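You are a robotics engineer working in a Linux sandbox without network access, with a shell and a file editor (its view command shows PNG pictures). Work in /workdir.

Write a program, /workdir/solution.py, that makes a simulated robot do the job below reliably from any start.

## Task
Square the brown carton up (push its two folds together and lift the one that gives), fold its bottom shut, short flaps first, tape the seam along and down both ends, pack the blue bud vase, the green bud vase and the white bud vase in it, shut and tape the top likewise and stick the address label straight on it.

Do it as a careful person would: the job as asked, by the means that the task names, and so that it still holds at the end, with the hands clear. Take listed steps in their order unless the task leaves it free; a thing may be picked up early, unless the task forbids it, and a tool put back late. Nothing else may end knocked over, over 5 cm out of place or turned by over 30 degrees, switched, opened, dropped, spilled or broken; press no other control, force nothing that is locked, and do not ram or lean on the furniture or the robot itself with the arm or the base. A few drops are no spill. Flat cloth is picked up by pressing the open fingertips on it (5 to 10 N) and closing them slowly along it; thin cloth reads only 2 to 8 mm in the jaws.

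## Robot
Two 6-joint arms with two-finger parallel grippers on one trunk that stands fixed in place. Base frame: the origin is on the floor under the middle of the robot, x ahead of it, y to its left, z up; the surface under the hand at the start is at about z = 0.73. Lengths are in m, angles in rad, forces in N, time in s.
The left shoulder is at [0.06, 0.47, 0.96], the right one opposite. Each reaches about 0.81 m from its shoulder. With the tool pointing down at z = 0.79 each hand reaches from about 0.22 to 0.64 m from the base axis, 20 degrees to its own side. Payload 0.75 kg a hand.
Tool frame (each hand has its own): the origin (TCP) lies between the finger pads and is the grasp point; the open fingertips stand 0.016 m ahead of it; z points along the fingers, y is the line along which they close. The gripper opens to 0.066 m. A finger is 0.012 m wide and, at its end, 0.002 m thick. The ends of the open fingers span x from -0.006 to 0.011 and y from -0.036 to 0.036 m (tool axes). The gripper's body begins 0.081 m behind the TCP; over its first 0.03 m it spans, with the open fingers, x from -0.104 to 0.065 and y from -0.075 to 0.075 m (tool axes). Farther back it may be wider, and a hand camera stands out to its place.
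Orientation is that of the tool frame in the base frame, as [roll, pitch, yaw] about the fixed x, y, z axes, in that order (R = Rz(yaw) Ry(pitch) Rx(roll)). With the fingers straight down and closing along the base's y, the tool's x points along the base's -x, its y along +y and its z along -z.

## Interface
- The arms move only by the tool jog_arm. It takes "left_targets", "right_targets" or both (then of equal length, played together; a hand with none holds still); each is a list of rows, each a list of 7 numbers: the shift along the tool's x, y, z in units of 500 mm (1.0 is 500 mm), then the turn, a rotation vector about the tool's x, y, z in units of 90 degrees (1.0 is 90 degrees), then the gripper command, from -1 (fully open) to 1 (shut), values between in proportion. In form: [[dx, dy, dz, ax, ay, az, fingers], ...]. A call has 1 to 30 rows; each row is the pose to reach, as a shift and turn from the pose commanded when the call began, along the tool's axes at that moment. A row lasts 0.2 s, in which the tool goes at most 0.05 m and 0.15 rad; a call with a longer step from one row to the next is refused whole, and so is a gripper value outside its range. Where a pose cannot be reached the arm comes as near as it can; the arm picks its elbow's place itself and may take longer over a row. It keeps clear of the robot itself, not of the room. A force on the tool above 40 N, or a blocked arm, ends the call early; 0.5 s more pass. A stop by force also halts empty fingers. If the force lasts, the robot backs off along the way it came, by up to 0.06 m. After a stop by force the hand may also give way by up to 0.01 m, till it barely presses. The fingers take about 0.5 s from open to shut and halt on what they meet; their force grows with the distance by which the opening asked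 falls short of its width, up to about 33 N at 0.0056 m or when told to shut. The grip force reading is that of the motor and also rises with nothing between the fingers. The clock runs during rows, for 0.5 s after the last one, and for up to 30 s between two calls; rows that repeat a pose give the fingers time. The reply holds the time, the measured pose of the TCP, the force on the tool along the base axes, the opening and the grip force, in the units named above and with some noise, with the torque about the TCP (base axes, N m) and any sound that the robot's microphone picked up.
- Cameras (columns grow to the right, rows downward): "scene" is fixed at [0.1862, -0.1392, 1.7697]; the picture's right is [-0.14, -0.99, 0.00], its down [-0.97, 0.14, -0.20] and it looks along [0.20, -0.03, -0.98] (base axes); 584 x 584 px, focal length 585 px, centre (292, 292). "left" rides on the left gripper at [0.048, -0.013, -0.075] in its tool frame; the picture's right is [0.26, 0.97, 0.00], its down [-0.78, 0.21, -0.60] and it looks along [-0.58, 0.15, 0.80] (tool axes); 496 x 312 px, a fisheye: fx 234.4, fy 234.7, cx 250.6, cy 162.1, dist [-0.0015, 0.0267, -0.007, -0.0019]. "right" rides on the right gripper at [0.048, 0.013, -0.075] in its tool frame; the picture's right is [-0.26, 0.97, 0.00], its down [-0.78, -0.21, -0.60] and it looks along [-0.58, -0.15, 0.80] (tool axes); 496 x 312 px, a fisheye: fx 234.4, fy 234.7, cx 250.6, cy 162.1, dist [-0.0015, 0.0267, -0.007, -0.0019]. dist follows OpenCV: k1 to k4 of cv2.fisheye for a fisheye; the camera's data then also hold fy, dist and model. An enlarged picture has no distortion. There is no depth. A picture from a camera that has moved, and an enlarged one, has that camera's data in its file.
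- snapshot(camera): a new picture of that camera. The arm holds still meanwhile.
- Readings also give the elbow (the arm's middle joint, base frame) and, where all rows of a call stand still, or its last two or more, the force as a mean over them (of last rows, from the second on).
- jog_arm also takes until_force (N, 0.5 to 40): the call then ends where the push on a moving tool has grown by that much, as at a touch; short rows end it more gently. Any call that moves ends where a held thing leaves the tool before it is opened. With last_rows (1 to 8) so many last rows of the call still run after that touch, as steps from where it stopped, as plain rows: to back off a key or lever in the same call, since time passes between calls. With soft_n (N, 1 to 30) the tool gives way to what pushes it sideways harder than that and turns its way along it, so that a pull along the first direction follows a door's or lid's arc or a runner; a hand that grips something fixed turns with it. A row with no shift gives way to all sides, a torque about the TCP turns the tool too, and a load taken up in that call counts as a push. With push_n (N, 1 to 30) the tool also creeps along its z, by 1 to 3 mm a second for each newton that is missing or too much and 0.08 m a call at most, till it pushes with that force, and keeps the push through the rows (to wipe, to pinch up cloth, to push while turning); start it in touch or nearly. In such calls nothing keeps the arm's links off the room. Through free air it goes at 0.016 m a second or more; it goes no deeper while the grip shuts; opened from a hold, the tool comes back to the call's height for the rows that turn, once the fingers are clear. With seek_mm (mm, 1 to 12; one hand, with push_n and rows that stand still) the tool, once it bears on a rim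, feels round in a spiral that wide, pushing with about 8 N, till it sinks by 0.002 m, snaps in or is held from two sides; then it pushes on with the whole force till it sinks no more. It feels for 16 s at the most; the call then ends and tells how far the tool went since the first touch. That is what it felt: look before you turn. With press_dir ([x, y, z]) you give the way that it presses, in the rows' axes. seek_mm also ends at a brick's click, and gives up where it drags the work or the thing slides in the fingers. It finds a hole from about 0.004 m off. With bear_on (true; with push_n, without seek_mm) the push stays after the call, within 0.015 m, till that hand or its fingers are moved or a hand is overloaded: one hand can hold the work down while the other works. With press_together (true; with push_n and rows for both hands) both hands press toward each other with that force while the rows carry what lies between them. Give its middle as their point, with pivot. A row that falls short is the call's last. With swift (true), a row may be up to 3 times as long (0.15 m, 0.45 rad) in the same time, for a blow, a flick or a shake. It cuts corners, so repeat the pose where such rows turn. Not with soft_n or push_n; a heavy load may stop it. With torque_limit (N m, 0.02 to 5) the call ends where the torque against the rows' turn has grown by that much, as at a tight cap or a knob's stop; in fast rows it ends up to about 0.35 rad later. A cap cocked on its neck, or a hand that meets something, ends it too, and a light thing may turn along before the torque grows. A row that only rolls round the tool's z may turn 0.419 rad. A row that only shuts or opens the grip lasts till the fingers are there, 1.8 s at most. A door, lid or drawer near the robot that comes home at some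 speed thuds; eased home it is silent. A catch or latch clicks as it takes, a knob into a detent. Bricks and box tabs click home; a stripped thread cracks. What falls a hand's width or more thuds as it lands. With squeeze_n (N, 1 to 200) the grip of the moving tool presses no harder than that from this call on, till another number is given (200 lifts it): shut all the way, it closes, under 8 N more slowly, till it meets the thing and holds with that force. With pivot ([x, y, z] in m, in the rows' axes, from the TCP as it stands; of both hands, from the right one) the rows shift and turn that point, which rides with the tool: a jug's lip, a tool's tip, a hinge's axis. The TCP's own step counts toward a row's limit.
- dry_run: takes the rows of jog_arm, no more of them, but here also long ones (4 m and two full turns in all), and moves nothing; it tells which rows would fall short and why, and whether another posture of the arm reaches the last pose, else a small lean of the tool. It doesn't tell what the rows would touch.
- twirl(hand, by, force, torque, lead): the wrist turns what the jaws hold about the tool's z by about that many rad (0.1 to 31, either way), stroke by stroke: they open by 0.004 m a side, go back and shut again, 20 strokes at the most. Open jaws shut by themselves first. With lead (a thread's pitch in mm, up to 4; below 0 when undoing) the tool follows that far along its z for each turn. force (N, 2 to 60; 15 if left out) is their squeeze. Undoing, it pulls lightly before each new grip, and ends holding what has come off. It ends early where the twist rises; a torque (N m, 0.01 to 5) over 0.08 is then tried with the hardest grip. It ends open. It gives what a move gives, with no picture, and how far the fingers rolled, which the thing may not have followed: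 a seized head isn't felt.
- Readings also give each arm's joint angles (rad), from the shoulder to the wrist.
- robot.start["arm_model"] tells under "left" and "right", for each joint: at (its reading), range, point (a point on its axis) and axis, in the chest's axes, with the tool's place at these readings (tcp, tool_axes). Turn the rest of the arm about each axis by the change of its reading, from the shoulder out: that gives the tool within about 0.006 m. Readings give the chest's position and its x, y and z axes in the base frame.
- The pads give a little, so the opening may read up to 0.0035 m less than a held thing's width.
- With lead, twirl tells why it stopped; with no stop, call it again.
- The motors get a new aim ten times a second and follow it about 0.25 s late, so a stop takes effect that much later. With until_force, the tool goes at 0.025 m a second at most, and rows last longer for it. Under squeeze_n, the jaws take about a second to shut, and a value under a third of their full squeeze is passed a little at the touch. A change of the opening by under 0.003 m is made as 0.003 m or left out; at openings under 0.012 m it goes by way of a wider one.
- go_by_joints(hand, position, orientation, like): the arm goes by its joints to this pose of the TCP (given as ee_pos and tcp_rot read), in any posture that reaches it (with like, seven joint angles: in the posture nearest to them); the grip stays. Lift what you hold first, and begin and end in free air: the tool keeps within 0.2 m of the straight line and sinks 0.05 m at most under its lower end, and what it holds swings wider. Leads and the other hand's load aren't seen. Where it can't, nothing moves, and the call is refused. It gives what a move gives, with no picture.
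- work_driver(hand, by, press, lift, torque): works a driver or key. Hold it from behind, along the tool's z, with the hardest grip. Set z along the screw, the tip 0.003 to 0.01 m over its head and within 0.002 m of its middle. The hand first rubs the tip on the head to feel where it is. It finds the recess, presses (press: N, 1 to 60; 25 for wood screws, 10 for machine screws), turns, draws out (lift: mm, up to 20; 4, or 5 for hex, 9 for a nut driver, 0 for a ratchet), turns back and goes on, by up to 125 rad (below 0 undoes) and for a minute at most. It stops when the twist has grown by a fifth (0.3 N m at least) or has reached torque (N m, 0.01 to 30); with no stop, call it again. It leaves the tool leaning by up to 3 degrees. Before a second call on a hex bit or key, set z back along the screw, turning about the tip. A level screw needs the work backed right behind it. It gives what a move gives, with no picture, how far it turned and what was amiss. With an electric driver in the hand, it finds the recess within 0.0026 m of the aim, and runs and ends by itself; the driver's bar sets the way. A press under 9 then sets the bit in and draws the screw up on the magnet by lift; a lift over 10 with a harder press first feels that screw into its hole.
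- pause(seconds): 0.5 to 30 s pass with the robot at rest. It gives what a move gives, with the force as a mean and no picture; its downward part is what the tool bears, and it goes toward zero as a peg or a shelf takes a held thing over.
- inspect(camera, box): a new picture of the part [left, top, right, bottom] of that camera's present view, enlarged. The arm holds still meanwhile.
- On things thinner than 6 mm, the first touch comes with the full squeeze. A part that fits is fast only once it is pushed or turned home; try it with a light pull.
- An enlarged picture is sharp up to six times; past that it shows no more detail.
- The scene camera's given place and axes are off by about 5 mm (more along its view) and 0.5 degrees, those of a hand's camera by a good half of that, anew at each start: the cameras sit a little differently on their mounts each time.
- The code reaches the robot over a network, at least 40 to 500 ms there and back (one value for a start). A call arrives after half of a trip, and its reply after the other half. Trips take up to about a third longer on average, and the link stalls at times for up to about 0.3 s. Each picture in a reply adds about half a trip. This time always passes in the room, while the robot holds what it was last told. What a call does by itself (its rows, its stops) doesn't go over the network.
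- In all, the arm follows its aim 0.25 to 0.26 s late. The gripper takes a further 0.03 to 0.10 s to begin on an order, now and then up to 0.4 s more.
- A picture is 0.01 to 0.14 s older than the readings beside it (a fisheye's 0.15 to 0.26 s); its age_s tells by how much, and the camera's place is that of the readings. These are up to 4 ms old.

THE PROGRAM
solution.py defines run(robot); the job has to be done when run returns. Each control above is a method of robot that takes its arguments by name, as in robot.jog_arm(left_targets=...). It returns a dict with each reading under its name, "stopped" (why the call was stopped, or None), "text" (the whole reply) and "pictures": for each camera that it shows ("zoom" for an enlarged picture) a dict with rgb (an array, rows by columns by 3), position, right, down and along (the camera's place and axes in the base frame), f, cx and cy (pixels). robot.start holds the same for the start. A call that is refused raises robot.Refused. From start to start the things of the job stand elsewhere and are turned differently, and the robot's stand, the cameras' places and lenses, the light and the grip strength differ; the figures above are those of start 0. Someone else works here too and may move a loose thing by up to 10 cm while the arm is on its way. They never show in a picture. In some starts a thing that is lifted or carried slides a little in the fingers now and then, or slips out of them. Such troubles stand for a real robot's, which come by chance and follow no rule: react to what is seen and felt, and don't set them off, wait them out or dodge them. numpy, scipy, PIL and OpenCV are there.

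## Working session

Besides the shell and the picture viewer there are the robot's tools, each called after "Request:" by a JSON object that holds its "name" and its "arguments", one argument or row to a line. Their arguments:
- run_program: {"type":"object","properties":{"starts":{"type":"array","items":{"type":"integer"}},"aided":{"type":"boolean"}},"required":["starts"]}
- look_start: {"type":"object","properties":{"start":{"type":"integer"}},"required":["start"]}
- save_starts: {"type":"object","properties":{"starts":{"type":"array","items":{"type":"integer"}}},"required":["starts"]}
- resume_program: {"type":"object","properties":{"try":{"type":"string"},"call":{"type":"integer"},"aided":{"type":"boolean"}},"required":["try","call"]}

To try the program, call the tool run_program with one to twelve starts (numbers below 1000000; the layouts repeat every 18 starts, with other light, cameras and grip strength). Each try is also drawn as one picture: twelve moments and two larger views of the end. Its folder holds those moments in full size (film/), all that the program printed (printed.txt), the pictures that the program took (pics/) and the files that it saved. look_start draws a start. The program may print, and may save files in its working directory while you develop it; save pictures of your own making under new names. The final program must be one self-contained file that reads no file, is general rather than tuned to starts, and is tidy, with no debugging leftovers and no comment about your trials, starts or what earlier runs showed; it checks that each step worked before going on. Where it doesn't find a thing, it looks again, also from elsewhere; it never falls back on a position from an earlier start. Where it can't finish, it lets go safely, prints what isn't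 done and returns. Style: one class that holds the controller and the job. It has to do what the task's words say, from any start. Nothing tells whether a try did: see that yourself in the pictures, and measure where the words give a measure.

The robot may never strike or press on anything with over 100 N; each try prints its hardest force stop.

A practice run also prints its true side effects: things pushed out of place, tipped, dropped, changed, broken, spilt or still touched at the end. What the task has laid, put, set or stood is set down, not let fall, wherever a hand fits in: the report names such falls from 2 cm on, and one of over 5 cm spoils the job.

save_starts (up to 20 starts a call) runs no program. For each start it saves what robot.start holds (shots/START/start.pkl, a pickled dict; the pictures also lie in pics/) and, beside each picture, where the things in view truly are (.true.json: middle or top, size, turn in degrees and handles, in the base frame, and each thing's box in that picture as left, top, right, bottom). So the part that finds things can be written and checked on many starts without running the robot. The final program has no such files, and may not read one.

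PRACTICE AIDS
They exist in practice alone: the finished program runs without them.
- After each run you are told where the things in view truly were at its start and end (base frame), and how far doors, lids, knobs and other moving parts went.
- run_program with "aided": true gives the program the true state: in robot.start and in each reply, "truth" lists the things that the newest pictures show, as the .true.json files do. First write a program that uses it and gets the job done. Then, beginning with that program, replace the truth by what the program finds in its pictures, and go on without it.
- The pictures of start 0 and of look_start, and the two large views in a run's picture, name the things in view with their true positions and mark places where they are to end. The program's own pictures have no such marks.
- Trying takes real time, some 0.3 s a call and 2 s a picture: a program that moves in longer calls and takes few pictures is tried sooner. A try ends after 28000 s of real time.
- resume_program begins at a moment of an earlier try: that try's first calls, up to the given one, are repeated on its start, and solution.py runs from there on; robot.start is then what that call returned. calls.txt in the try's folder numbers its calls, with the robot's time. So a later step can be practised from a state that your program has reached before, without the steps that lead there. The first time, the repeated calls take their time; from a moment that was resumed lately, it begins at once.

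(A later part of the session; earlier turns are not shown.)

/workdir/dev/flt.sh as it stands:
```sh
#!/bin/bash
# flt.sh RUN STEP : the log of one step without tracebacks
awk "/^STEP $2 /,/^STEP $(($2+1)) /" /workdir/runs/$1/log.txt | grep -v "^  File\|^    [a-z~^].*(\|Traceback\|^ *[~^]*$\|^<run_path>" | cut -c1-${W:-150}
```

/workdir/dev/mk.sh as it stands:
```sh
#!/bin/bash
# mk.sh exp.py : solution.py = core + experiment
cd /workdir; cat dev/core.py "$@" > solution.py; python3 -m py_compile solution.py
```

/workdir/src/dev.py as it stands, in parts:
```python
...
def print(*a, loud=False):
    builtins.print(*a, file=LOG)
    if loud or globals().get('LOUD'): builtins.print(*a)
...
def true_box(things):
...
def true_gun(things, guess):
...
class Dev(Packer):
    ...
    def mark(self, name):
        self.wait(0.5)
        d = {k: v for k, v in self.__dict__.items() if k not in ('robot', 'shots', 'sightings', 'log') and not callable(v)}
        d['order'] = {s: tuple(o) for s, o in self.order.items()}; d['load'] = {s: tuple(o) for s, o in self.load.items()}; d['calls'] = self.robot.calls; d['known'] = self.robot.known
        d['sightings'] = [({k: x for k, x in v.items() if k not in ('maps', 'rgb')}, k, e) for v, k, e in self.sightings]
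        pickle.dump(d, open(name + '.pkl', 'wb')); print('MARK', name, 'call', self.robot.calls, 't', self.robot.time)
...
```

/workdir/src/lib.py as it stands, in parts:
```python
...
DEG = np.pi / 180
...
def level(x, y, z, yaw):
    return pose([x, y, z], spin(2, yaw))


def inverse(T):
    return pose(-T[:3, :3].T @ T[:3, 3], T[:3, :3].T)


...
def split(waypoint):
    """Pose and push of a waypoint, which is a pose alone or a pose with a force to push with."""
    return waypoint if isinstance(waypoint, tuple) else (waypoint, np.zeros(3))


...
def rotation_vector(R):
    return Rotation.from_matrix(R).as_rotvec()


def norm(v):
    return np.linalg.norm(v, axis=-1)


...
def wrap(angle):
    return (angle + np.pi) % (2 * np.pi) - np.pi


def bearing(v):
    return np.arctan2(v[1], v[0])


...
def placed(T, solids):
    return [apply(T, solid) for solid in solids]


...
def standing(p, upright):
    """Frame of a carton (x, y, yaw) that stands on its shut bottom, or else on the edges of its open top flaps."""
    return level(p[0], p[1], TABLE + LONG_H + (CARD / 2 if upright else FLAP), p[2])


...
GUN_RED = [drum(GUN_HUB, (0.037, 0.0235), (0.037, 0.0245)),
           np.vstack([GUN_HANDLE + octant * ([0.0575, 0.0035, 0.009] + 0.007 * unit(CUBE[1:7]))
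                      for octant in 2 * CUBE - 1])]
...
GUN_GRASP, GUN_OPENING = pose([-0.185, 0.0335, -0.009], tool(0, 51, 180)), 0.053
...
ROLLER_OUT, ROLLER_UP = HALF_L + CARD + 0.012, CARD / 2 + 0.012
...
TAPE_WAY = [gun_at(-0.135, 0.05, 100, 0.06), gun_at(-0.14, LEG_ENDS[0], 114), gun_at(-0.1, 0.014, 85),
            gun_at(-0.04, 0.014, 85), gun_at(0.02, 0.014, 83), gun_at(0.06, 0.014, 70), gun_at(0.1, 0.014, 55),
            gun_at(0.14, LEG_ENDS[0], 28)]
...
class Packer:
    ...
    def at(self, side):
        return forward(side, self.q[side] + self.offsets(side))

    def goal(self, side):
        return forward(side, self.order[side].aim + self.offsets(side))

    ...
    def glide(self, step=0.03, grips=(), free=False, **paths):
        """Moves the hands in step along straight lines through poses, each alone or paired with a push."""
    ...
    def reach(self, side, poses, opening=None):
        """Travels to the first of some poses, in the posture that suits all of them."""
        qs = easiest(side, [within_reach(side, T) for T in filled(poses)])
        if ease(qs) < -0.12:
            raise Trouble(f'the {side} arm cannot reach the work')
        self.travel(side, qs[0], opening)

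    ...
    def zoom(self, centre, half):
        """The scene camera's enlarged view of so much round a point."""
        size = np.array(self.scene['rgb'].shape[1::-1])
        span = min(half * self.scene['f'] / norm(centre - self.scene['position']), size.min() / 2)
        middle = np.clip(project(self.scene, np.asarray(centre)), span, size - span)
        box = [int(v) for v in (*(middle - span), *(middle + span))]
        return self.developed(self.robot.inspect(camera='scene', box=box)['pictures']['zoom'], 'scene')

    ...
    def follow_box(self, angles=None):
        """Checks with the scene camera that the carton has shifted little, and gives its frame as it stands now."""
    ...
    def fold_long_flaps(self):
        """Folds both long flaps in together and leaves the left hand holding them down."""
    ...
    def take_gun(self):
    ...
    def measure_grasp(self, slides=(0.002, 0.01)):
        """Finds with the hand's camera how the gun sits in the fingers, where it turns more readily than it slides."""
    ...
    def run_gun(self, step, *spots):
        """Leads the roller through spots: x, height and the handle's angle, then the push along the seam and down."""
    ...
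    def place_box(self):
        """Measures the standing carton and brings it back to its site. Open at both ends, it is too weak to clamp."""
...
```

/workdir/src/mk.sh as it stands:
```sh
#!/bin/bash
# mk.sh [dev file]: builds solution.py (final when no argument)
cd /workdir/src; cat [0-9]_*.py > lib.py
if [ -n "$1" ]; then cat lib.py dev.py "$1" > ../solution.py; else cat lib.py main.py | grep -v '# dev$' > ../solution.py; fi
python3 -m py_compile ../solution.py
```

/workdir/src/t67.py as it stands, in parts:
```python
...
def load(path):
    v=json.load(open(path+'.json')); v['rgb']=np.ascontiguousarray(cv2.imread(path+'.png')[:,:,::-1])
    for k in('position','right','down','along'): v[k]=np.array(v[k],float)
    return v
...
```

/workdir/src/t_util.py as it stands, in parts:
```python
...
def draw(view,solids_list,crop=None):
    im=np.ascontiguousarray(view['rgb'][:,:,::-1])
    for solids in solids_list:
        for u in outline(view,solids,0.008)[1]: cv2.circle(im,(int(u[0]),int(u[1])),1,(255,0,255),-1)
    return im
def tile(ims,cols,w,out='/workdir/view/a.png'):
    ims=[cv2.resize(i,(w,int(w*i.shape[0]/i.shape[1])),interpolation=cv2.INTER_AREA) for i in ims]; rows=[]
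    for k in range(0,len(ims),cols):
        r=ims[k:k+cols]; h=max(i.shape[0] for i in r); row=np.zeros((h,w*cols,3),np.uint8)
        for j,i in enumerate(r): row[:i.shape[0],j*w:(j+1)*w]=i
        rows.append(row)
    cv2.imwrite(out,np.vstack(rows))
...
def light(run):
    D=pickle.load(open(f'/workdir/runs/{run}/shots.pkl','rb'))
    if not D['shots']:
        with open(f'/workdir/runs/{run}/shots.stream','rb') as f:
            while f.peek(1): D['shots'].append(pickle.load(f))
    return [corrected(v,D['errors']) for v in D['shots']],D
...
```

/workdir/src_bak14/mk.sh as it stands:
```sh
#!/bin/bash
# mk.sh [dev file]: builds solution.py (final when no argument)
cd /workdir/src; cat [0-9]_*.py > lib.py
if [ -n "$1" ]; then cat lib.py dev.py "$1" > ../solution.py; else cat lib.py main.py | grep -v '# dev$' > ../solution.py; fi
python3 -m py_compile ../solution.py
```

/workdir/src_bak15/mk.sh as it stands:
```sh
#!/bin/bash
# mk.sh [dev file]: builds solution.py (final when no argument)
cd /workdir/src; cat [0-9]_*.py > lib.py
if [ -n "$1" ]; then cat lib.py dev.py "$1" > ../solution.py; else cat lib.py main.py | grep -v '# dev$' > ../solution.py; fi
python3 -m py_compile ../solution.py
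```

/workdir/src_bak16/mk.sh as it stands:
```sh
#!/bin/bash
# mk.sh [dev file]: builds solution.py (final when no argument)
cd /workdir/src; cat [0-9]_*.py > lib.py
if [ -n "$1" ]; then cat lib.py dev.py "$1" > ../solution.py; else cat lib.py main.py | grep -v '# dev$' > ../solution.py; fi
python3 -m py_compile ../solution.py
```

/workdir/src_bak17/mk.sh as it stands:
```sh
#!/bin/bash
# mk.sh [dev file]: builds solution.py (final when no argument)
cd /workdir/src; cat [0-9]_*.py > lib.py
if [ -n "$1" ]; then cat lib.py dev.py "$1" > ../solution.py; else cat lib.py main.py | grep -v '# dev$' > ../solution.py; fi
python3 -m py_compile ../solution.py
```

Request:
{"name": "run_program", "arguments": {
  "starts": [4094,4091,4088,4090],
  "aided": true
}}

```text
start 4094: the program ran to its end; ended at 673 s after 457 calls; force stops 0; side effects: none; picture: runs/163_start4094/film.png
truly, at the start (base frame, m): brown carton middle [0.401, -0.127, 0.732], turned -82.0 degrees; bud vase middle [0.348, 0.215, 0.777], turned 75.0 degrees; brown carton inside top [0.359, -0.133, 0.798], turned -82.0 degrees; bud vase middle [0.331, 0.12, 0.777], turned 75.0 degrees; bud vase middle [0.42, 0.15, 0.777], turned 75.0 degrees; address label middle [0.538, 0.106, 0.805], turned -89.0 degrees; brown carton left bottom flap middle [0.319, -0.103, 0.738], turned to 0.0 degrees (shut 90.0, open 0.0); brown carton front bottom flap middle [0.321, -0.138, 0.732], turned to 0.0 degrees (shut 90.0, open 0.0); brown carton left wall middle [0.396, -0.092, 0.738], turned to 2.0 degrees (shut 90.0, open 0.0); brown carton back bottom flap middle [0.339, -0.267, 0.74], turned to 0.0 degrees (shut 90.0, open 0.0); vase board middle [0.377, 0.157, 0.736], turned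 -105.0 degrees; brown carton back wall middle [0.42, -0.255, 0.74], turned to 178.0 degrees (shut 90.0, open 0.0); brown carton left top flap middle [0.473, -0.081, 0.738], turned to 0.0 degrees (shut 90.0, open 0.0); brown carton front top flap middle [0.482, -0.115, 0.732], turned to 0.0 degrees (shut 90.0, open 0.0); label feeder middle [0.57, 0.106, 0.767], turned -89.0 degrees; brown carton back top flap middle [0.5, -0.244, 0.74], turned to 0.0 degrees (shut 90.0, open 0.0)
truly, at the end (base frame, m): brown carton middle [0.364, -0.216, 0.844], turned -42.0 degrees; bud vase middle [0.348, 0.215, 0.777], turned 75.0 degrees; brown carton inside top [0.408, -0.166, 0.886], turned -42.0 degrees; bud vase middle [0.331, 0.12, 0.777], turned 75.0 degrees; bud vase middle [0.42, 0.15, 0.777], turned 75.0 degrees; address label middle [0.538, 0.106, 0.805], turned -89.0 degrees; brown carton front bottom flap middle [0.386, -0.191, 0.892], turned to 90.2 degrees (shut 90.0, open 0.0); brown carton left bottom flap middle [0.357, -0.12, 0.888], turned to 90.0 degrees (shut 90.0, open 0.0); brown carton left wall middle [0.333, -0.098, 0.844], turned to 89.8 degrees (shut 90.0, open 0.0); brown carton back bottom flap middle [0.431, -0.141, 0.892], turned to 90.4 degrees (shut 90.0, open 0.0); brown carton front top flap middle [0.364, -0.215, 0.763], turned to 1.2 degrees (shut 90.0, open 0.0); brown carton right bottom flap middle [0.46, -0.211, 0.888], turned to 90.0 degrees (shut 90.0, open 0.0); brown carton left top flap middle [0.333, -0.098, 0.767], turned to -0.0 degrees (shut 90.0, open 0.0); vase board middle [0.377, 0.157, 0.736], turned -105.0 degrees; brown carton back wall middle [0.453, -0.116, 0.844], turned to 90.2 degrees (shut 90.0, open 0.0); brown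 carton right wall middle [0.485, -0.233, 0.844], turned to 89.8 degrees (shut 90.0, open 0.0)
truly, parts that move: brown carton left bottom flap turns from 90 (shut) to 0 (open) degrees: 0 at the start, 0 to 139 on the way, 90 at the end; brown carton front bottom flap turns from 90 (shut) to 0 (open) degrees: 0 at the start, -23.2 to 90.4 on the way, 90.2 at the end; brown carton left wall turns from 90 (shut) to 0 (open) degrees: 2 at the start, 2 to 135 on the way, 89.8 at the end; brown carton back bottom flap turns from 90 (shut) to 0 (open) degrees: 0 at the start, -25.9 to 90.4 on the way, 90.4 at the end; brown carton back wall turns from 90 (shut) to 0 (open) degrees: 178 at the start, 45 to 178 on the way, 90.2 at the end; brown carton left top flap turns from 90 (shut) to 0 (open) degrees: 0 at the start, 0 to 0 on the way, -0 at the end; brown carton front top flap turns from 90 (shut) to 0 (open) degrees: 0 at the start, -0.3 to 2.8 on the way, 1.2 at the end; brown carton back top flap turns from 90 (shut) to 0 (open) degrees: 0 at the start, 0 to 0.8 on the way, 0.2 at the end
end 672.4 calls 457 real 469 step 5 MB 233

start 4091: the program ran to its end; ended at 784 s after 487 calls; force stops 0; side effects: none; picture: runs/163_start4091/film.png
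truly, at the start (base frame, m): brown carton middle [0.392, -0.125, 0.732], turned -96.0 degrees; bud vase middle [0.446, 0.205, 0.777], turned -15.0 degrees; brown carton inside top [0.351, -0.121, 0.798], turned -96.0 degrees; bud vase middle [0.352, 0.222, 0.777], turned -15.0 degrees; bud vase middle [0.383, 0.133, 0.777], turned -15.0 degrees; address label middle [0.551, 0.175, 0.805], turned -91.0 degrees; brown carton left bottom flap middle [0.319, -0.082, 0.738], turned to 0.0 degrees (shut 90.0, open 0.0); brown carton left wall middle [0.396, -0.09, 0.738], turned to 2.0 degrees (shut 90.0, open 0.0); brown carton front bottom flap middle [0.312, -0.116, 0.732], turned to 0.0 degrees (shut 90.0, open 0.0); vase board middle [0.389, 0.176, 0.736], turned 165.0 degrees; brown carton back bottom flap middle [0.297, -0.245, 0.74], turned to 0.0 degrees (shut 90.0, open 0.0); brown carton left top flap middle [0.473, -0.099, 0.738], turned to 0.0 degrees (shut 90.0, open 0.0); brown carton back wall middle [0.378, -0.254, 0.74], turned to 178.0 degrees (shut 90.0, open 0.0); brown carton front top flap middle [0.473, -0.134, 0.732], turned to 0.0 degrees (shut 90.0, open 0.0); brown carton back top flap middle [0.459, -0.264, 0.74], turned to 0.0 degrees (shut 90.0, open 0.0); label feeder middle [0.583, 0.174, 0.767], turned -91.0 degrees
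truly, at the end (base frame, m): brown carton middle [0.36, -0.219, 0.844], turned -37.0 degrees; bud vase middle [0.446, 0.205, 0.777], turned -15.0 degrees; brown carton inside top [0.4, -0.165, 0.886], turned -37.0 degrees; bud vase middle [0.352, 0.222, 0.777], turned -15.0 degrees; bud vase middle [0.383, 0.133, 0.777], turned -15.0 degrees; address label middle [0.551, 0.175, 0.805], turned -91.0 degrees; brown carton left bottom flap middle [0.345, -0.125, 0.888], turned to 90.0 degrees (shut 90.0, open 0.0); brown carton front bottom flap middle [0.38, -0.192, 0.892], turned to 90.1 degrees (shut 90.0, open 0.0); brown carton left wall middle [0.319, -0.105, 0.844], turned to 89.4 degrees (shut 90.0, open 0.0); brown carton back bottom flap middle [0.421, -0.139, 0.892], turned to 90.4 degrees (shut 90.0, open 0.0); brown carton front top flap middle [0.36, -0.219, 0.763], turned to 0.9 degrees (shut 90.0, open 0.0); brown carton right bottom flap middle [0.456, -0.207, 0.888], turned to 90.0 degrees (shut 90.0, open 0.0); brown carton left top flap middle [0.319, -0.105, 0.767], turned to -0.0 degrees (shut 90.0, open 0.0); brown carton back wall middle [0.441, -0.112, 0.844], turned to 90.6 degrees (shut 90.0, open 0.0); brown carton right wall middle [0.482, -0.227, 0.844], turned to 89.4 degrees (shut 90.0, open 0.0); vase board middle [0.389, 0.176, 0.736], turned 165.0 degrees
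truly, parts that move: brown carton left bottom flap turns from 90 (shut) to 0 (open) degrees: 0 at the start, 0 to 138.7 on the way, 90 at the end; brown carton left wall turns from 90 (shut) to 0 (open) degrees: 2 at the start, 2 to 135 on the way, 89.4 at the end; brown carton front bottom flap turns from 90 (shut) to 0 (open) degrees: 0 at the start, -24.4 to 90.4 on the way, 90.1 at the end; brown carton back bottom flap turns from 90 (shut) to 0 (open) degrees: 0 at the start, -27.6 to 90.4 on the way, 90.4 at the end; brown carton left top flap turns from 90 (shut) to 0 (open) degrees: 0 at the start, 0 to 0 on the way, -0 at the end; brown carton back wall turns from 90 (shut) to 0 (open) degrees: 178 at the start, 45 to 178 on the way, 90.6 at the end; brown carton front top flap turns from 90 (shut) to 0 (open) degrees: 0 at the start, 0 to 1.3 on the way, 0.9 at the end; brown carton back top flap turns from 90 (shut) to 0 (open) degrees: 0 at the start, -0.2 to 1.9 on the way, 0.1 at the end
end 783.8 calls 487 real 525 step 5 MB 235

start 4088: the program ran to its end; ended at 821 s after 469 calls; force stops 0; side effects: none; picture: runs/163_start4088/film.png
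truly, at the start (base frame, m): brown carton middle [0.481, -0.206, 0.732], turned -89.0 degrees; bud vase middle [0.383, 0.098, 0.777], turned 88.0 degrees; brown carton inside top [0.439, -0.207, 0.798], turned -89.0 degrees; bud vase middle [0.388, 0.002, 0.777], turned 88.0 degrees; bud vase middle [0.467, 0.053, 0.777], turned 88.0 degrees; address label middle [0.594, 0.073, 0.805], turned -88.0 degrees; brown carton front bottom flap middle [0.4, -0.208, 0.732], turned to 0.0 degrees (shut 90.0, open 0.0); brown carton left bottom flap middle [0.403, -0.173, 0.738], turned to 0.0 degrees (shut 90.0, open 0.0); brown carton back bottom flap middle [0.402, -0.338, 0.74], turned to 0.0 degrees (shut 90.0, open 0.0); brown carton left wall middle [0.48, -0.171, 0.738], turned to 2.0 degrees (shut 90.0, open 0.0); brown carton back wall middle [0.484, -0.336, 0.74], turned to 178.0 degrees (shut 90.0, open 0.0); brown carton left top flap middle [0.558, -0.169, 0.738], turned to 0.0 degrees (shut 90.0, open 0.0); brown carton front top flap middle [0.562, -0.204, 0.732], turned to 0.0 degrees (shut 90.0, open 0.0); brown carton back top flap middle [0.565, -0.334, 0.74], turned to 0.0 degrees (shut 90.0, open 0.0); vase board middle [0.424, 0.049, 0.736], turned -92.0 degrees; red tape gun middle [0.51, -0.51, 0.759], turned 12.0 degrees
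truly, at the end (base frame, m): brown carton middle [0.367, -0.228, 0.844], turned -36.0 degrees; bud vase middle [0.386, 0.14, 0.777], turned 87.0 degrees; brown carton inside top [0.407, -0.174, 0.886], turned -36.0 degrees; bud vase middle [0.388, 0.044, 0.777], turned 87.0 degrees; bud vase middle [0.469, 0.092, 0.777], turned 86.0 degrees; address label middle [0.594, 0.073, 0.805], turned -88.0 degrees; brown carton back bottom flap middle [0.429, -0.149, 0.892], turned to 90.4 degrees (shut 90.0, open 0.0); brown carton back wall middle [0.449, -0.122, 0.844], turned to 91.3 degrees (shut 90.0, open 0.0); brown carton left bottom flap middle [0.353, -0.135, 0.888], turned to 90.1 degrees (shut 90.0, open 0.0); brown carton right bottom flap middle [0.464, -0.215, 0.888], turned to 90.1 degrees (shut 90.0, open 0.0); brown carton front bottom flap middle [0.387, -0.201, 0.892], turned to 90.2 degrees (shut 90.0, open 0.0); brown carton left wall middle [0.326, -0.115, 0.844], turned to 88.7 degrees (shut 90.0, open 0.0); brown carton back top flap middle [0.449, -0.123, 0.763], turned to 0.7 degrees (shut 90.0, open 0.0); brown carton right wall middle [0.49, -0.236, 0.844], turned to 88.7 degrees (shut 90.0, open 0.0); brown carton left top flap middle [0.326, -0.115, 0.767], turned to -0.0 degrees (shut 90.0, open 0.0); vase board middle [0.426, 0.09, 0.736], turned -94.0 degrees
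truly, parts that move: brown carton front bottom flap turns from 90 (shut) to 0 (open) degrees: 0 at the start, -14.8 to 90.4 on the way, 90.2 at the end; brown carton left bottom flap turns from 90 (shut) to 0 (open) degrees: 0 at the start, 0 to 140.8 on the way, 90.1 at the end; brown carton back bottom flap turns from 90 (shut) to 0 (open) degrees: 0 at the start, -30.2 to 90.4 on the way, 90.4 at the end; brown carton left wall turns from 90 (shut) to 0 (open) degrees: 2 at the start, 2 to 135.1 on the way, 88.7 at the end; brown carton back wall turns from 90 (shut) to 0 (open) degrees: 178 at the start, 45 to 178 on the way, 91.3 at the end; brown carton left top flap turns from 90 (shut) to 0 (open) degrees: 0 at the start, 0 to 0 on the way, -0 at the end; brown carton front top flap turns from 90 (shut) to 0 (open) degrees: 0 at the start, 0 to 3 on the way, 1.3 at the end; brown carton back top flap turns from 90 (shut) to 0 (open) degrees: 0 at the start, 0 to 1.9 on the way, 0.7 at the end
(step, grips, True, **paths)
    ~~~~~~~~~~^^^^^^^^^^^^^^^^^^^^^^^^^^^^
  File "solution.py", line 1327, in glide
    self.play(self.in_short_rows(orders), grips)
    ~~~~~~~~~^^^^^^^^^^^^^^^^^^^^^^^^^^^^^^^^^^^
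  File "solution.py", line 2746, in play
    super().play(orders, *a, **k); self.jot(orders, 'jog')
    ~~~~~~~~~~~~^^^^^^^^^^^^^^^^^
  File "solution.py", line 1295, in play
    self.check_loads(reply)
    ~~~~~~~~~~~~~~~~^^^^^^^
  File "solution.py", line 1271, in check_loads
    raise Trouble(f'the {side} hand has lost its hold')
<run_path>.Trouble: the right hand has lost its hold

end 820.8 calls 469 real 527 step 5 MB 235

start 4090: the program ran to its end; ended at 727 s after 495 calls; force stops 0; side effects: none; picture: runs/163_start4090/film.png
truly, at the start (base frame, m): bud vase middle [0.444, 0.028, 0.777], turned 9.0 degrees; brown carton inside top [0.433, -0.264, 0.798], turned -113.0 degrees; bud vase middle [0.35, 0.006, 0.777], turned 9.0 degrees; bud vase middle [0.414, -0.064, 0.777], turned 9.0 degrees; address label middle [0.581, -0.045, 0.805], turned -61.0 degrees; vase board middle [0.403, -0.022, 0.736], turned -171.0 degrees; brown carton left bottom flap middle [0.414, -0.218, 0.738], turned to 0.0 degrees (shut 90.0, open 0.0); brown carton front bottom flap middle [0.396, -0.249, 0.732], turned to 0.0 degrees (shut 90.0, open 0.0); brown carton back bottom flap middle [0.346, -0.368, 0.74], turned to 0.0 degrees (shut 90.0, open 0.0); brown carton left wall middle [0.485, -0.248, 0.738], turned to 2.0 degrees (shut 90.0, open 0.0); label feeder middle [0.609, -0.03, 0.767], turned -61.0 degrees; brown carton back wall middle [0.421, -0.4, 0.74], turned to 178.0 degrees (shut 90.0, open 0.0); brown carton left top flap middle [0.556, -0.278, 0.738], turned to 0.0 degrees (shut 90.0, open 0.0); brown carton front top flap middle [0.546, -0.312, 0.732], turned to 0.0 degrees (shut 90.0, open 0.0); brown carton back top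 flap middle [0.496, -0.432, 0.74], turned to 0.0 degrees (shut 90.0, open 0.0)
truly, at the end (base frame, m): brown carton middle [0.358, -0.273, 0.844], turned -34.0 degrees; bud vase middle [0.44, 0.065, 0.777], turned 7.0 degrees; brown carton inside top [0.395, -0.217, 0.886], turned -34.0 degrees; bud vase middle [0.345, 0.045, 0.777], turned 8.0 degrees; bud vase middle [0.408, -0.026, 0.777], turned 8.0 degrees; address label middle [0.581, -0.045, 0.805], turned -61.0 degrees; brown carton left bottom flap middle [0.339, -0.181, 0.888], turned to 90.9 degrees (shut 90.0, open 0.0); brown carton left wall middle [0.312, -0.161, 0.844], turned to 88.4 degrees (shut 90.0, open 0.0); brown carton front bottom flap middle [0.376, -0.245, 0.892], turned to 90.3 degrees (shut 90.0, open 0.0); brown carton back bottom flap middle [0.417, -0.191, 0.892], turned to 90.5 degrees (shut 90.0, open 0.0); brown carton left top flap middle [0.312, -0.162, 0.767], turned to -0.0 degrees (shut 90.0, open 0.0); brown carton right bottom flap middle [0.454, -0.256, 0.887], turned to 92.1 degrees (shut 90.0, open 0.0); brown carton front top flap middle [0.358, -0.273, 0.763], turned to 0.7 degrees (shut 90.0, open 0.0); brown carton back wall middle [0.435, -0.164, 0.844], turned to 91.6 degrees (shut 90.0, open 0.0); brown carton right wall middle [0.481, -0.275, 0.844], turned to 88.4 degrees (shut 90.0, open 0.0); brown carton back top flap middle [0.435, -0.164, 0.763], turned to 0.1 degrees (shut 90.0, open 0.0)
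truly, parts that move: brown carton left bottom flap turns from 90 (shut) to 0 (open) degrees: 0 at the start, 0 to 139.8 on the way, 90.9 at the end; brown carton front bottom flap turns from 90 (shut) to 0 (open) degrees: 0 at the start, -23.7 to 90.5 on the way, 90.3 at the end; brown carton back bottom flap turns from 90 (shut) to 0 (open) degrees: 0 at the start, -30.5 to 90.5 on the way, 90.5 at the end; brown carton left wall turns from 90 (shut) to 0 (open) degrees: 2 at the start, 2 to 135.1 on the way, 88.4 at the end; brown carton back wall turns from 90 (shut) to 0 (open) degrees: 178 at the start, 45 to 178 on the way, 91.6 at the end; brown carton left top flap turns from 90 (shut) to 0 (open) degrees: 0 at the start, 0 to 0 on the way, -0 at the end; brown carton front top flap turns from 90 (shut) to 0 (open) degrees: 0 at the start, 0 to 2.2 on the way, 0.7 at the end; brown carton back top flap turns from 90 (shut) to 0 (open) degrees: 0 at the start, -0.3 to 1.7 on the way, 0.1 at the end
end 726.5 calls 495 real 497 step 5 MB 235
```

```bash
cd /workdir; for s in 4094 4091 4088 4090; do echo == $s; awk '/^MARK m5/,0' runs/163_start$s/log.txt | grep "ERR\|^   gun \[ *-\?0.14 \|  handle\|leg \|>>" | awk '/^   gun/{if(/rip/)printf " RIP"; if(/snap/)printf " SNAP"; next}{printf "\n%s",$0}' | tr -s ' ' | cut -c1-140; done; W=200 dev/flt.sh 163_start4088 4 | tail -14
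```

```text
== 4094

 handle 0.022 20.4
 ERR at [-135. 61. 51.] lean 101 rel [-7. -4. -0.] gun [-11. -8. -0.] box [-4. -3. -0.] rot [-0.1 2.2 0.9]
 ERR at [-141. 1. -40.] lean 120 rel [-7. -6. -1.] gun [-11. -9. -1.] box [-4. -2. -0.] rot [0.5 2.4 0.6] RIP
 ERR at [-140. 1. -39.] lean 120 rel [-7. -6. 0.] gun [-10. -9. 0.] box [-4. -2. -0.] rot [0.5 2.6 0.3]
 ERR at [-141. -1. -13.] lean 124 rel [-6. -2. 1.] gun [-10. -5. 1.] box [-4. -2. -0.] rot [-0. 1.5 -0. ]
 ERR at [-138. 3. -11.] lean 124 rel [-8. -6. -2.] gun [-11. -8. -2.] box [-3. -2. -0.] rot [0.4 1.8 0.5] RIP
 ERR at [-139. -2. -13.] lean 125 rel [-7. -4. -1.] gun [-10. -4. -1.] box [-3. -1. -0.] rot [-0.4 0.5 0.2]
 ERR at [-5. 1. 13.] lean 86 rel [-8. -6. 1.] gun [-11. -7. 1.] box [-3. -1. -0.] rot [-0.6 1.4 0.5]
 ERR at [97. -4. 12.] lean 54 rel [-6. -0. 2.] gun [-9. -3. 2.] box [-3. -2. -0.] rot [-1.6 0.3 0.2]
 ERR at [145. -13. -16.] lean 26 rel [ 1. 10. -3.] gun [-2. 7. -3.] box [-3. -2. -0.] rot [-2.8 -2.7 -1.9] RIP
 ERR at [141. -1. -10.] lean 23 rel [ 4. 13. -2.] gun [-2. 10. -2.] box [-6. -2. -0.] rot [-3.4 -3.4 -1.5] RIP
 ERR at [140. -2. -25.] lean 25 rel [ 5. 10. -1.] gun [-3. 8. -1.] box [-8. -2. -0.] rot [-2.7 -3.4 -1.2] RIP
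 ERR at [140. -1. -37.] lean 28 rel [ 5. 8. -0.] gun [-5. 7. -0.] box [-9. -2. -0.] rot [-3. -3. -0.7]
 >> 414 ['heard: snap']
 ERR at [119. 26. 63.] lean 70 rel [5. 4. 2.] gun [-4. 3. 2.] box [-9. -2. -0.] rot [-1.5 -1.9 -1.2]
 leg left ############################ (4mm + 2mm each)
 leg right #########################... (4mm + 2mm each)
== 4091

 handle 0.0218 19.9
 ERR at [-133. 56. 52.] lean 101 rel [1. 1. 0.] gun [ 6. -0. 0.] box [ 5. 0. -0.] rot [ 0.6 -0.1 0.2]
 ERR at [-143. 5. -42.] lean 117 rel [-1. -1. -0.] gun [ 4. -2. -1.] box [ 5. 0. -0.] rot [-0. 0.9 0.8]
 ERR at [-137. -0. -37.] lean 119 rel [ 1. -0. -1.] gun [ 6. -1. -1.] box [ 5. 0. -0.] rot [-0. 0.3 0.3]
 ERR at [-139. -0. -37.] lean 118 rel [-0. -1. -1.] gun [ 6. -1. -1.] box [ 6. 0. -0.] rot [-0.2 -0. 0.3]
 ERR at [-140. 0. -34.] lean 118 rel [-2. 3. -3.] gun [ 4. 1. -3.] box [ 7. 0. -0.] rot [-1. -0.3 0.9]
 ERR at [-140. 0. -30.] lean 118 rel [-2. 5. -3.] gun [ 6. 3. -3.] box [ 8. -0. -0.] rot [-1.5 -0.8 0.4] RIP
 ERR at [-139. 1. -23.] lean 118 rel [-5. 1. -6.] gun [ 4. 0. -6.] box [ 9. -0. -0.] rot [-0.2 -0.6 1.2]
 ERR at [-143. -1. -14.] lean 118 rel [-6. 7. -5.] gun [ 3. 4. -5.] box [ 9. -0. -0.] rot [-2.1 -1.6 1.3]
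 ERR at [-138. -1. -12.] lean 118 rel [-3. 6. -3.] gun [ 6. 4. -3.] box [ 9. -0. -0.] rot [-1.2 -1.7 0.2] RIP
 ERR at [-141. 3. -17.] lean 118 rel [-3. 7. -3.] gun [ 6. 4. -3.] box [10. -0. -0.] rot [-1.9 -1.4 0.3]
 ERR at [-5. -4. 16.] lean 86 rel [-5. 7. -2.] gun [ 5. 7. -2.] box [10. -0. -0.] rot [-1.6 -2.2 0.1]
 ERR at [96. -0. 15.] lean 54 rel [-5. 5. -1.] gun [ 4. 6. -1.] box [ 9. -1. -0.] rot [-1.1 -2.6 0. ] RIP
 ERR at [145. -12. -23.] lean 27 rel [ 0. 19. -5.] gun [ 8. 21. -6.] box [ 8. -1. -0.] rot [-4.1 -6.7 -1.8]
 ERR at [143. 11. -35.] lean 27 rel [ 2. 11. -2.] gun [ 7. 14. -2.] box [ 6. -1. -0.] rot [-1.2 -6. -0.5] RIP
 ERR at [139. 4. -40.] lean 28 rel [ 3. 8. -2.] gun [ 5. 12. -2.] box [ 3. -1. -0.] rot [-1.1 -5.2 -0.4]
 >> 445 ['heard: snap']
 ERR at [118. 24. 60.] lean 69 rel [ 4. 6. -2.] gun [ 6. 9. -2.] box [ 3. -1. -0.] rot [-1.6 -3.3 -0.7]
 leg left ############################ (4mm + 2mm each)
 leg right ############################ (4mm + 2mm each)
== 4088

 handle 0.0219 32.7
 ERR at [-135. 58. 50.] lean 100 rel [ 3. 4. -1.] gun [ 1. -2. -1.] box [-2. -5. -0.] rot [-0.8 -1.2 0.6] RIP
 ERR at [-139. 2. -38.] lean 120 rel [-0. 3. -1.] gun [-0. -4. -2.] box [ 0. -5. -0.] rot [ 0.8 -0.4 0.4] RIP
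 ERR at [-139. 0. -13.] lean 124 rel [-1. 6. -1.] gun [ 1. -5. -2.] box [ 2. -7. -0.] rot [1.9 0.3 0.3]
 ERR at [-6. -0. 17.] lean 85 rel [ 0. 5. -2.] gun [ 2. -2. -2.] box [ 2. -7. -0.] rot [-1. -1.2 0.3]
 ERR at [97. -1. 17.] lean 54 rel [-0. 2. -3.] gun [ 2. -2. -3.] box [ 2. -7. -0.] rot [-0.7 -1.9 0.7] RIP
 ERR at [138. -2. -9.] lean 23 rel [ 2. 4. -6.] gun [ 3. 1. -6.] box [ 0. -7. -0.] rot [-0.8 -2.9 0.4] RIP
 ERR at [135. 3. -27.] lean 24 rel [ 3. 1. -5.] gun [ 2. -1. -5.] box [-1. -7. -0.] rot [-0.9 -2.4 0.6] RIP
 ERR at [136. -1. -38.] lean 27 rel [ 4. 3. -5.] gun [ 2. 1. -5.] box [-2. -7. -0.] rot [-0.2 -3.1 0.6]
 >> 456 ['heard: snap']
 ERR at [123. 26. 64.] lean 70 rel [ 3. 1. -4.] gun [ 0. -1. -4.] box [-2. -7. -0.] rot [ 1.2 -2. 0.9]
 >> 466 ['heard: thud', 'stopped in row 14 (right hand): the held thing left the tool; the commanded pose is now the measured one']
== 4090

 handle 0.0219 27.7
 ERR at [-135. 58. 52.] lean 100 rel [4. 1. 1.] gun [2. 1. 1.] box [-2. -0. -0.] rot [-1.6 -0.4 -0. ] RIP
 ERR at [-139. 1. -42.] lean 120 rel [3. 2. 1.] gun [1. 1. 1.] box [-1. -0. -0.] rot [-0.2 -0.1 -0.2] RIP
 ERR at [-139. 1. -14.] lean 124 rel [ 1. 3. -1.] gun [-0. 1. -1.] box [-1. -1. -0.] rot [-0.1 -0.1 0.2]
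 ERR at [-6. -1. 15.] lean 86 rel [ 3. 6. -2.] gun [ 2. 5. -2.] box [-1. -1. -0.] rot [-3.6 -0.9 0. ]
 ERR at [96. -3. 16.] lean 54 rel [ 4. 3. -3.] gun [ 3. 2. -3.] box [-1. -1. -0.] rot [ 0.3 -1.3 -0.2] RIP
 ERR at [140. 0. -12.] lean 23 rel [ 4. 4. -4.] gun [ 1. 5. -4.] box [-3. -1. -0.] rot [-0.4 -2.3 0. ] RIP
 ERR at [139. 1. -30.] lean 25 rel [ 6. 4. -5.] gun [ 3. 5. -5.] box [-3. -1. -0.] rot [-1. -2.4 -0.4] RIP
 ERR at [138. 2. -42.] lean 28 rel [ 6. 5. -5.] gun [ 2. 5. -5.] box [-4. -1. -0.] rot [-0.6 -2.6 -0.3]
 >> 450 ['heard: snap']
 ERR at [116. 24. 61.] lean 69 rel [ 7. -1. -3.] gun [ 3. -1. -3.] box [-4. -1. -0.] rot [ 0.1 -0.2 -0.2]
 leg left ############################ (4mm + 2mm each)
 leg right ###########################. (4mm + 2mm each)
   slip [-0.063 -0.604 -0.023] [-0.155  0.222  0.08 ] [0.93, 0.93]
   ERR at [135.   3. -27.] lean 24 rel [ 3.  1. -5.] gun [ 2. -1. -5.] box [-1. -7. -0.] rot [-0.9 -2.4  0.6]
   gun [ 0.14  -0.042 28.   ] [ 0.137  0.002 -0.039] []
   gun [ 0.14  -0.042 28.   ] [ 0.135  0.    -0.038] ['heard: rip']
   slip [-0.129  0.292 -0.007] [-0.042 -0.368  0.031] [0.95, 0.93]
   ERR at [136.  -1. -38.] lean 27 rel [ 4.  3. -5.] gun [ 2.  1. -5.] box [-2. -7. -0.] rot [-0.2 -3.1  0.6]
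   >> 456 ['heard: snap']
   gun [ 0.19   0.036 45.   ] [ 0.187 -0.001  0.038] ['heard: snap']
  ended l [ 0.388 -0.141  0.9  ] e[-8 -1  3] F[-1  0 23] r [0.189 0.016 1.073] e[2 0 0] F[  0   1 -11]
   slip [ 0.271 -0.271  0.202] [0.033 0.448 0.191] [0.86, 0.9]
   ERR at [123.  26.  64.] lean 70 rel [ 3.  1. -4.] gun [ 0. -1. -4.] box [-2. -7. -0.] rot [ 1.2 -2.   0.9]
   >> 466 ['heard: thud', 'stopped in row 14 (right hand): the held thing left the tool; the commanded pose is now the measured one']
(step, grips, True, **paths)
end 820.8 calls 469 real 527 step 5 MB 235
```

```bash
cd /workdir/src; python3 - <<'EOF'
from t_util import *
ims=[]
for s in (4094,4091,4090):
    V,D=light(f'163_start{s}'); L=pickle.load(open(f'/workdir/runs/163_start{s}/glog.pkl','rb'))
    print(s,[c[0] for c in L])
    for c,box,up,G0,gr in [L[0],L[2],L[-2]]:
        for v in V:
            if c-2<=v['call']<=c and v['camera'] in('scene','left'): ims.append(draw(v,[placed(G0,GUN_RED)]))
tile(ims,6,300)
EOF
```

```text
4094 [320, 329, 340, 368, 388, 398, 409, 421]
4091 [344, 353, 380, 408, 426, 436, 452]
4090 [374, 383, 390, 410, 428, 438, 445, 457]
```

View /workdir/view/a.png

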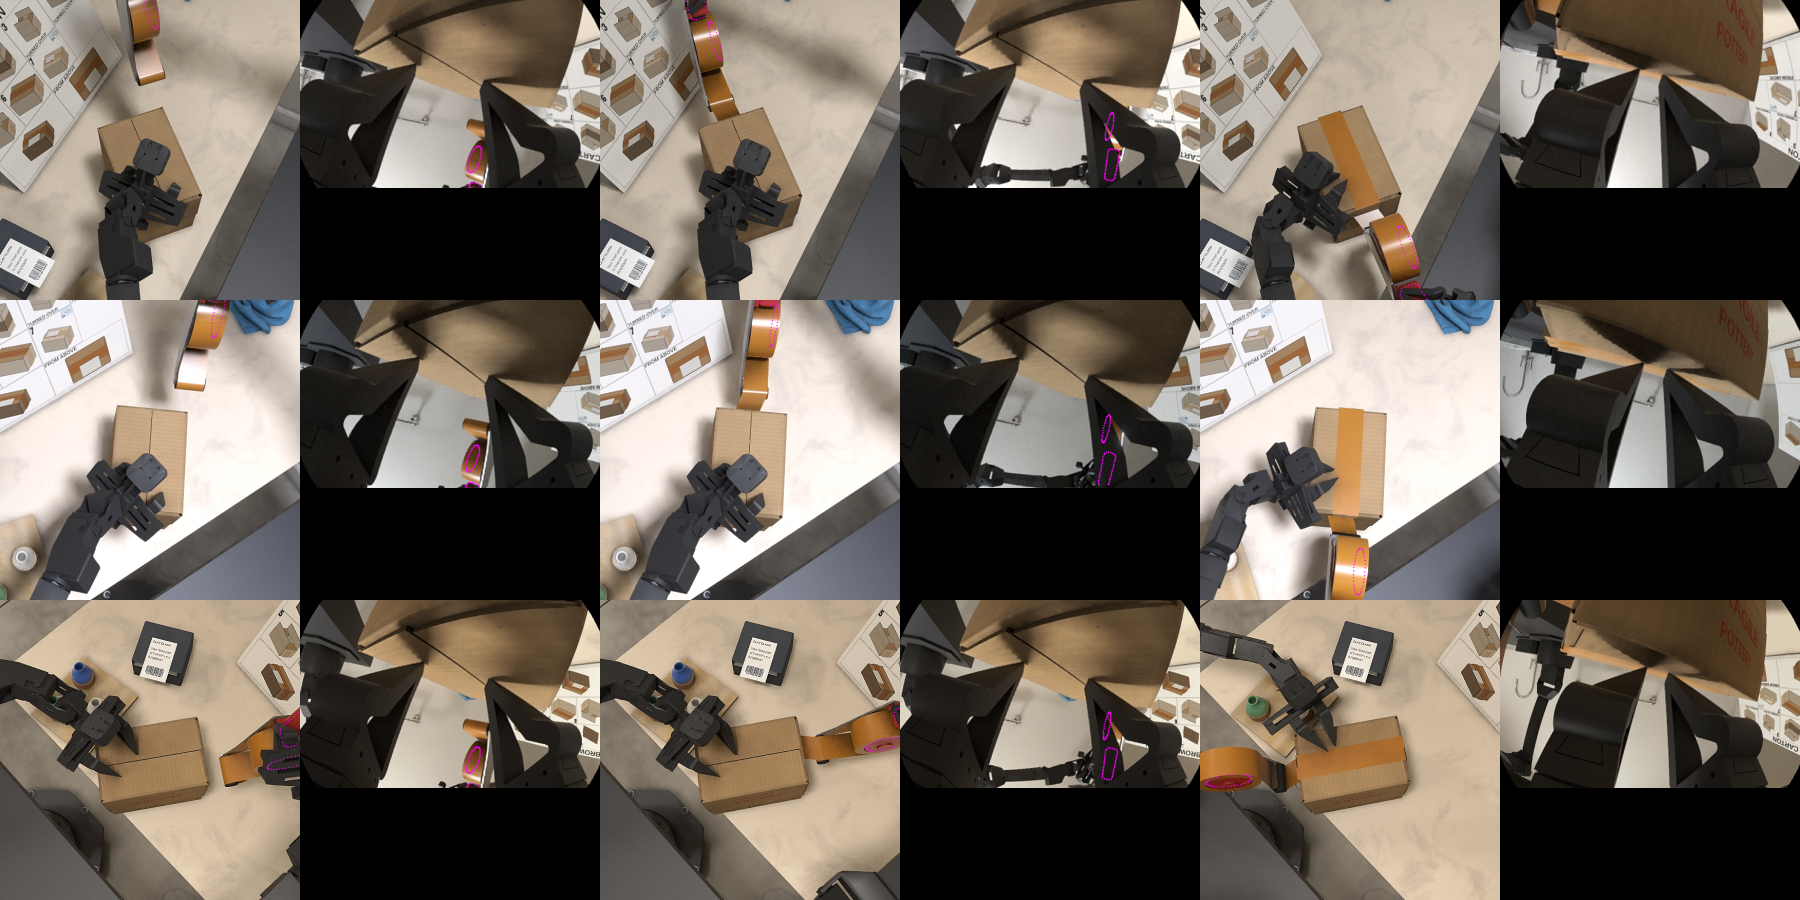

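```bash
cd /workdir/src; cat > t82.py <<'EOF'
import glob,re,collections,numpy as np
rows=[]
for f in sorted(glob.glob('/workdir/runs/1[2-9]*_start*/log.txt')):
    run=f.split('/')[3]
    if int(run[:3])<123: continue
    grip=None; step=None; pend=None; seq=[]
    for l in open(f):
        if l.startswith('STEP'): step=int(l.split()[1])
        if l.startswith('   handle ') and 'near' not in l: grip=float(l.split()[2]); k=0; pend=None; lastcell=None
        m=re.match(r"   gun \[ *(-?0\.14) +(-?[\d.]+) +([\d.]+) *\] \[(.*?)\] (.*)",l)
        if m and grip and float(m[2])<-0.005:
            if pend is None: pend=m; continue
            pend=None; end=np.sign(float(m[1])); h=float(m[2]); lean=float(m[3]); ok='rip' in m[5]
            if lastcell is None or lastcell[0]!=end or lastcell[1] or (end>0 and lean!=lastcell[2]): k=0; cell=('start' if end<0 and h<-0.02 else 'top' if h>-0.02 else 'low')
            rows.append((run,step,grip,end,cell,lean,k,ok,h)); k+=1; lastcell=(end,ok,lean)
print(len(rows))
for end,cell in((-1,'start'),(-1,'top'),(1,'top'),(1,'low')):
    print('end',end,cell)
    for lo,hi in((0,21.5),(21.5,24),(24,28),(28,40)):
        s=''
        for k in range(7):
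            r=[x[7] for x in rows if x[3]==end and x[4]==cell and lo<=x[2]<hi and x[6]==k]
            s+=f' {sum(r):2d}/{len(r):<3d}'
        print(f'  grip {lo}-{hi}:',s)
print('by lean, far, weak')
for lean in range(108,126,2):
    for step in (5,12):
        r=[x[7] for x in rows if x[3]<0 and x[2]<24 and x[5]==lean and x[1]==step]
        if r: print(lean,step,sum(r),len(r))
EOF
python3 t82.py
```

```text
835
end -1 start
  grip 0-21.5:   2/11   4/9    3/5    0/2    0/2    1/2    0/0  
  grip 21.5-24:   5/13   3/8    2/5    2/3    1/1    0/0    0/0  
  grip 24-28:  17/24   6/7    1/1    0/0    0/0    0/0    0/0  
  grip 28-40:  87/98  11/11   0/0    0/0    0/0    0/0    0/0  
end -1 top
  grip 0-21.5:   4/10   2/6    3/4    0/1    0/1    0/0    0/0  
  grip 21.5-24:   9/10   1/1    0/0    0/0    0/0    0/0    0/0  
  grip 24-28:  23/23   0/0    0/0    0/0    0/0    0/0    0/0  
  grip 28-40:  89/98   7/9    1/2    1/1    0/0    0/0    0/0  
end 1 top
  grip 0-21.5:   4/9    1/5    1/4    3/3    0/0    0/0    0/0  
  grip 21.5-24:   7/8    0/0    0/0    0/0    0/0    0/0    0/0  
  grip 24-28:  20/20   0/0    0/0    0/0    0/0    0/0    0/0  
  grip 28-40:  95/96   1/1    0/0    0/0    0/0    0/0    0/0  
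end 1 low
  grip 0-21.5:  10/18   0/3    1/3    2/2    0/0    0/0    0/0  
  grip 21.5-24:   5/16   2/6    0/4    2/4    0/1    0/1    0/0  
  grip 24-28:  31/40   1/4    0/3    0/3    0/1    1/1    0/0  
  grip 28-40:  179/192  3/7    1/4    0/3    1/3    0/2    0/0  
by lean, far, weak
110 5 2 4
112 5 4 9
116 5 3 12
120 5 9 20
120 12 7 13
122 5 1 1
124 5 1 1
124 12 7 10
```

```bash
cd /workdir/src; grep -h "MARK m5" ../runs/163_start4094/log.txt ../runs/163_start4091/log.txt; cat > x/k1.py <<'EOF'

STATE='163_start4094/m5'
def true_rel(J):
    F = standing(J.box, J.upright); G0 = J.at('right') @ inverse(J.grasp); L = inverse(F) @ G0
    J.zoom(F[:3, 3] + 0.1 * Z, 0.3)
    G, B = true_gun(J.robot.things, G0), true_box(J.robot.things)
    Bt = level(*B[:3, 3], J.box[2] + wrap(2 * (bearing(B[:3, 0]) - J.box[2])) / 2); T = inverse(Bt) @ G
    return (T - L)[:3, 3], Bt[:3, 3]

def trial(J, end, lean, height, gap, depth, rows, push):
    J.run_gun(0.015, (end * (ROLLER_OUT + 0.024), height, lean))
    rel, b0 = true_rel(J); off = -rel[0]
    clear = (end * (ROLLER_OUT + gap) + off, height, lean)
    J.run_gun(0.012, clear); g0 = J.grasp
    pressed = (end * (ROLLER_OUT - depth) + off, height, lean, -end * push, 0)
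    heard = J.run_gun(0.047, *[pressed] * rows, clear)
    J.measure_grasp(); rel, b1 = true_rel(J)
    pry = rotation_vector((J.grasp @ inverse(GUN_GRASP))[:3, :3]) / DEG
    J.box[:2] += (b1 - b0)[:2]
    if 'rip' in heard:
        J.run_gun(0.02, (end * (ROLLER_OUT + 0.044), 0.075, 105 if end < 0 else 45)); 
        if 'snap' not in ' '.join(J.heard): print('no snap')
    return '%s(%.0f|%.1f|%.0f)' % ('R' if 'rip' in heard else '-', pry[2], 1000 * norm(b1 - b0), np.abs(J.robot.last['right_force']).max())

STYLES = [(0.024, 0.007, 2, 4.5), (0.024, 0.013, 2, 4.5), (0.02, 0.02, 1, 4.5), (0.02, 0.02, 2, 4.5), (0.012, 0.028, 1, 4.5), (0.028, 0.013, 1, 4.5)]
def experiment(J):
    J.retrying=False
    J.place_box(); J.fold_long_flaps(); J.take_gun()
    frame = J.follow_box()
    J.reach('right', [frame @ T @ J.grasp for T in TAPE_WAY]); J.measure_grasp()
    J.glide(left=(J.goal('left'), -23 * Z)); J.run_gun(0.02, (-ROLLER_OUT - 0.024, 0, 115)); J.mark('far')
    out = {s: [] for s in STYLES}
    try:
        for n in range(4):
            for s in STYLES:
                out[s].append(trial(J, -1, 120, -0.036, *s))
    finally:
        for s in STYLES: print(s, *out[s], loud=True)
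EOF
./mk.sh x/k1.py
```

```text
MARK m5 call 267 t 430.8
MARK m5 call 267 t 472.9
```

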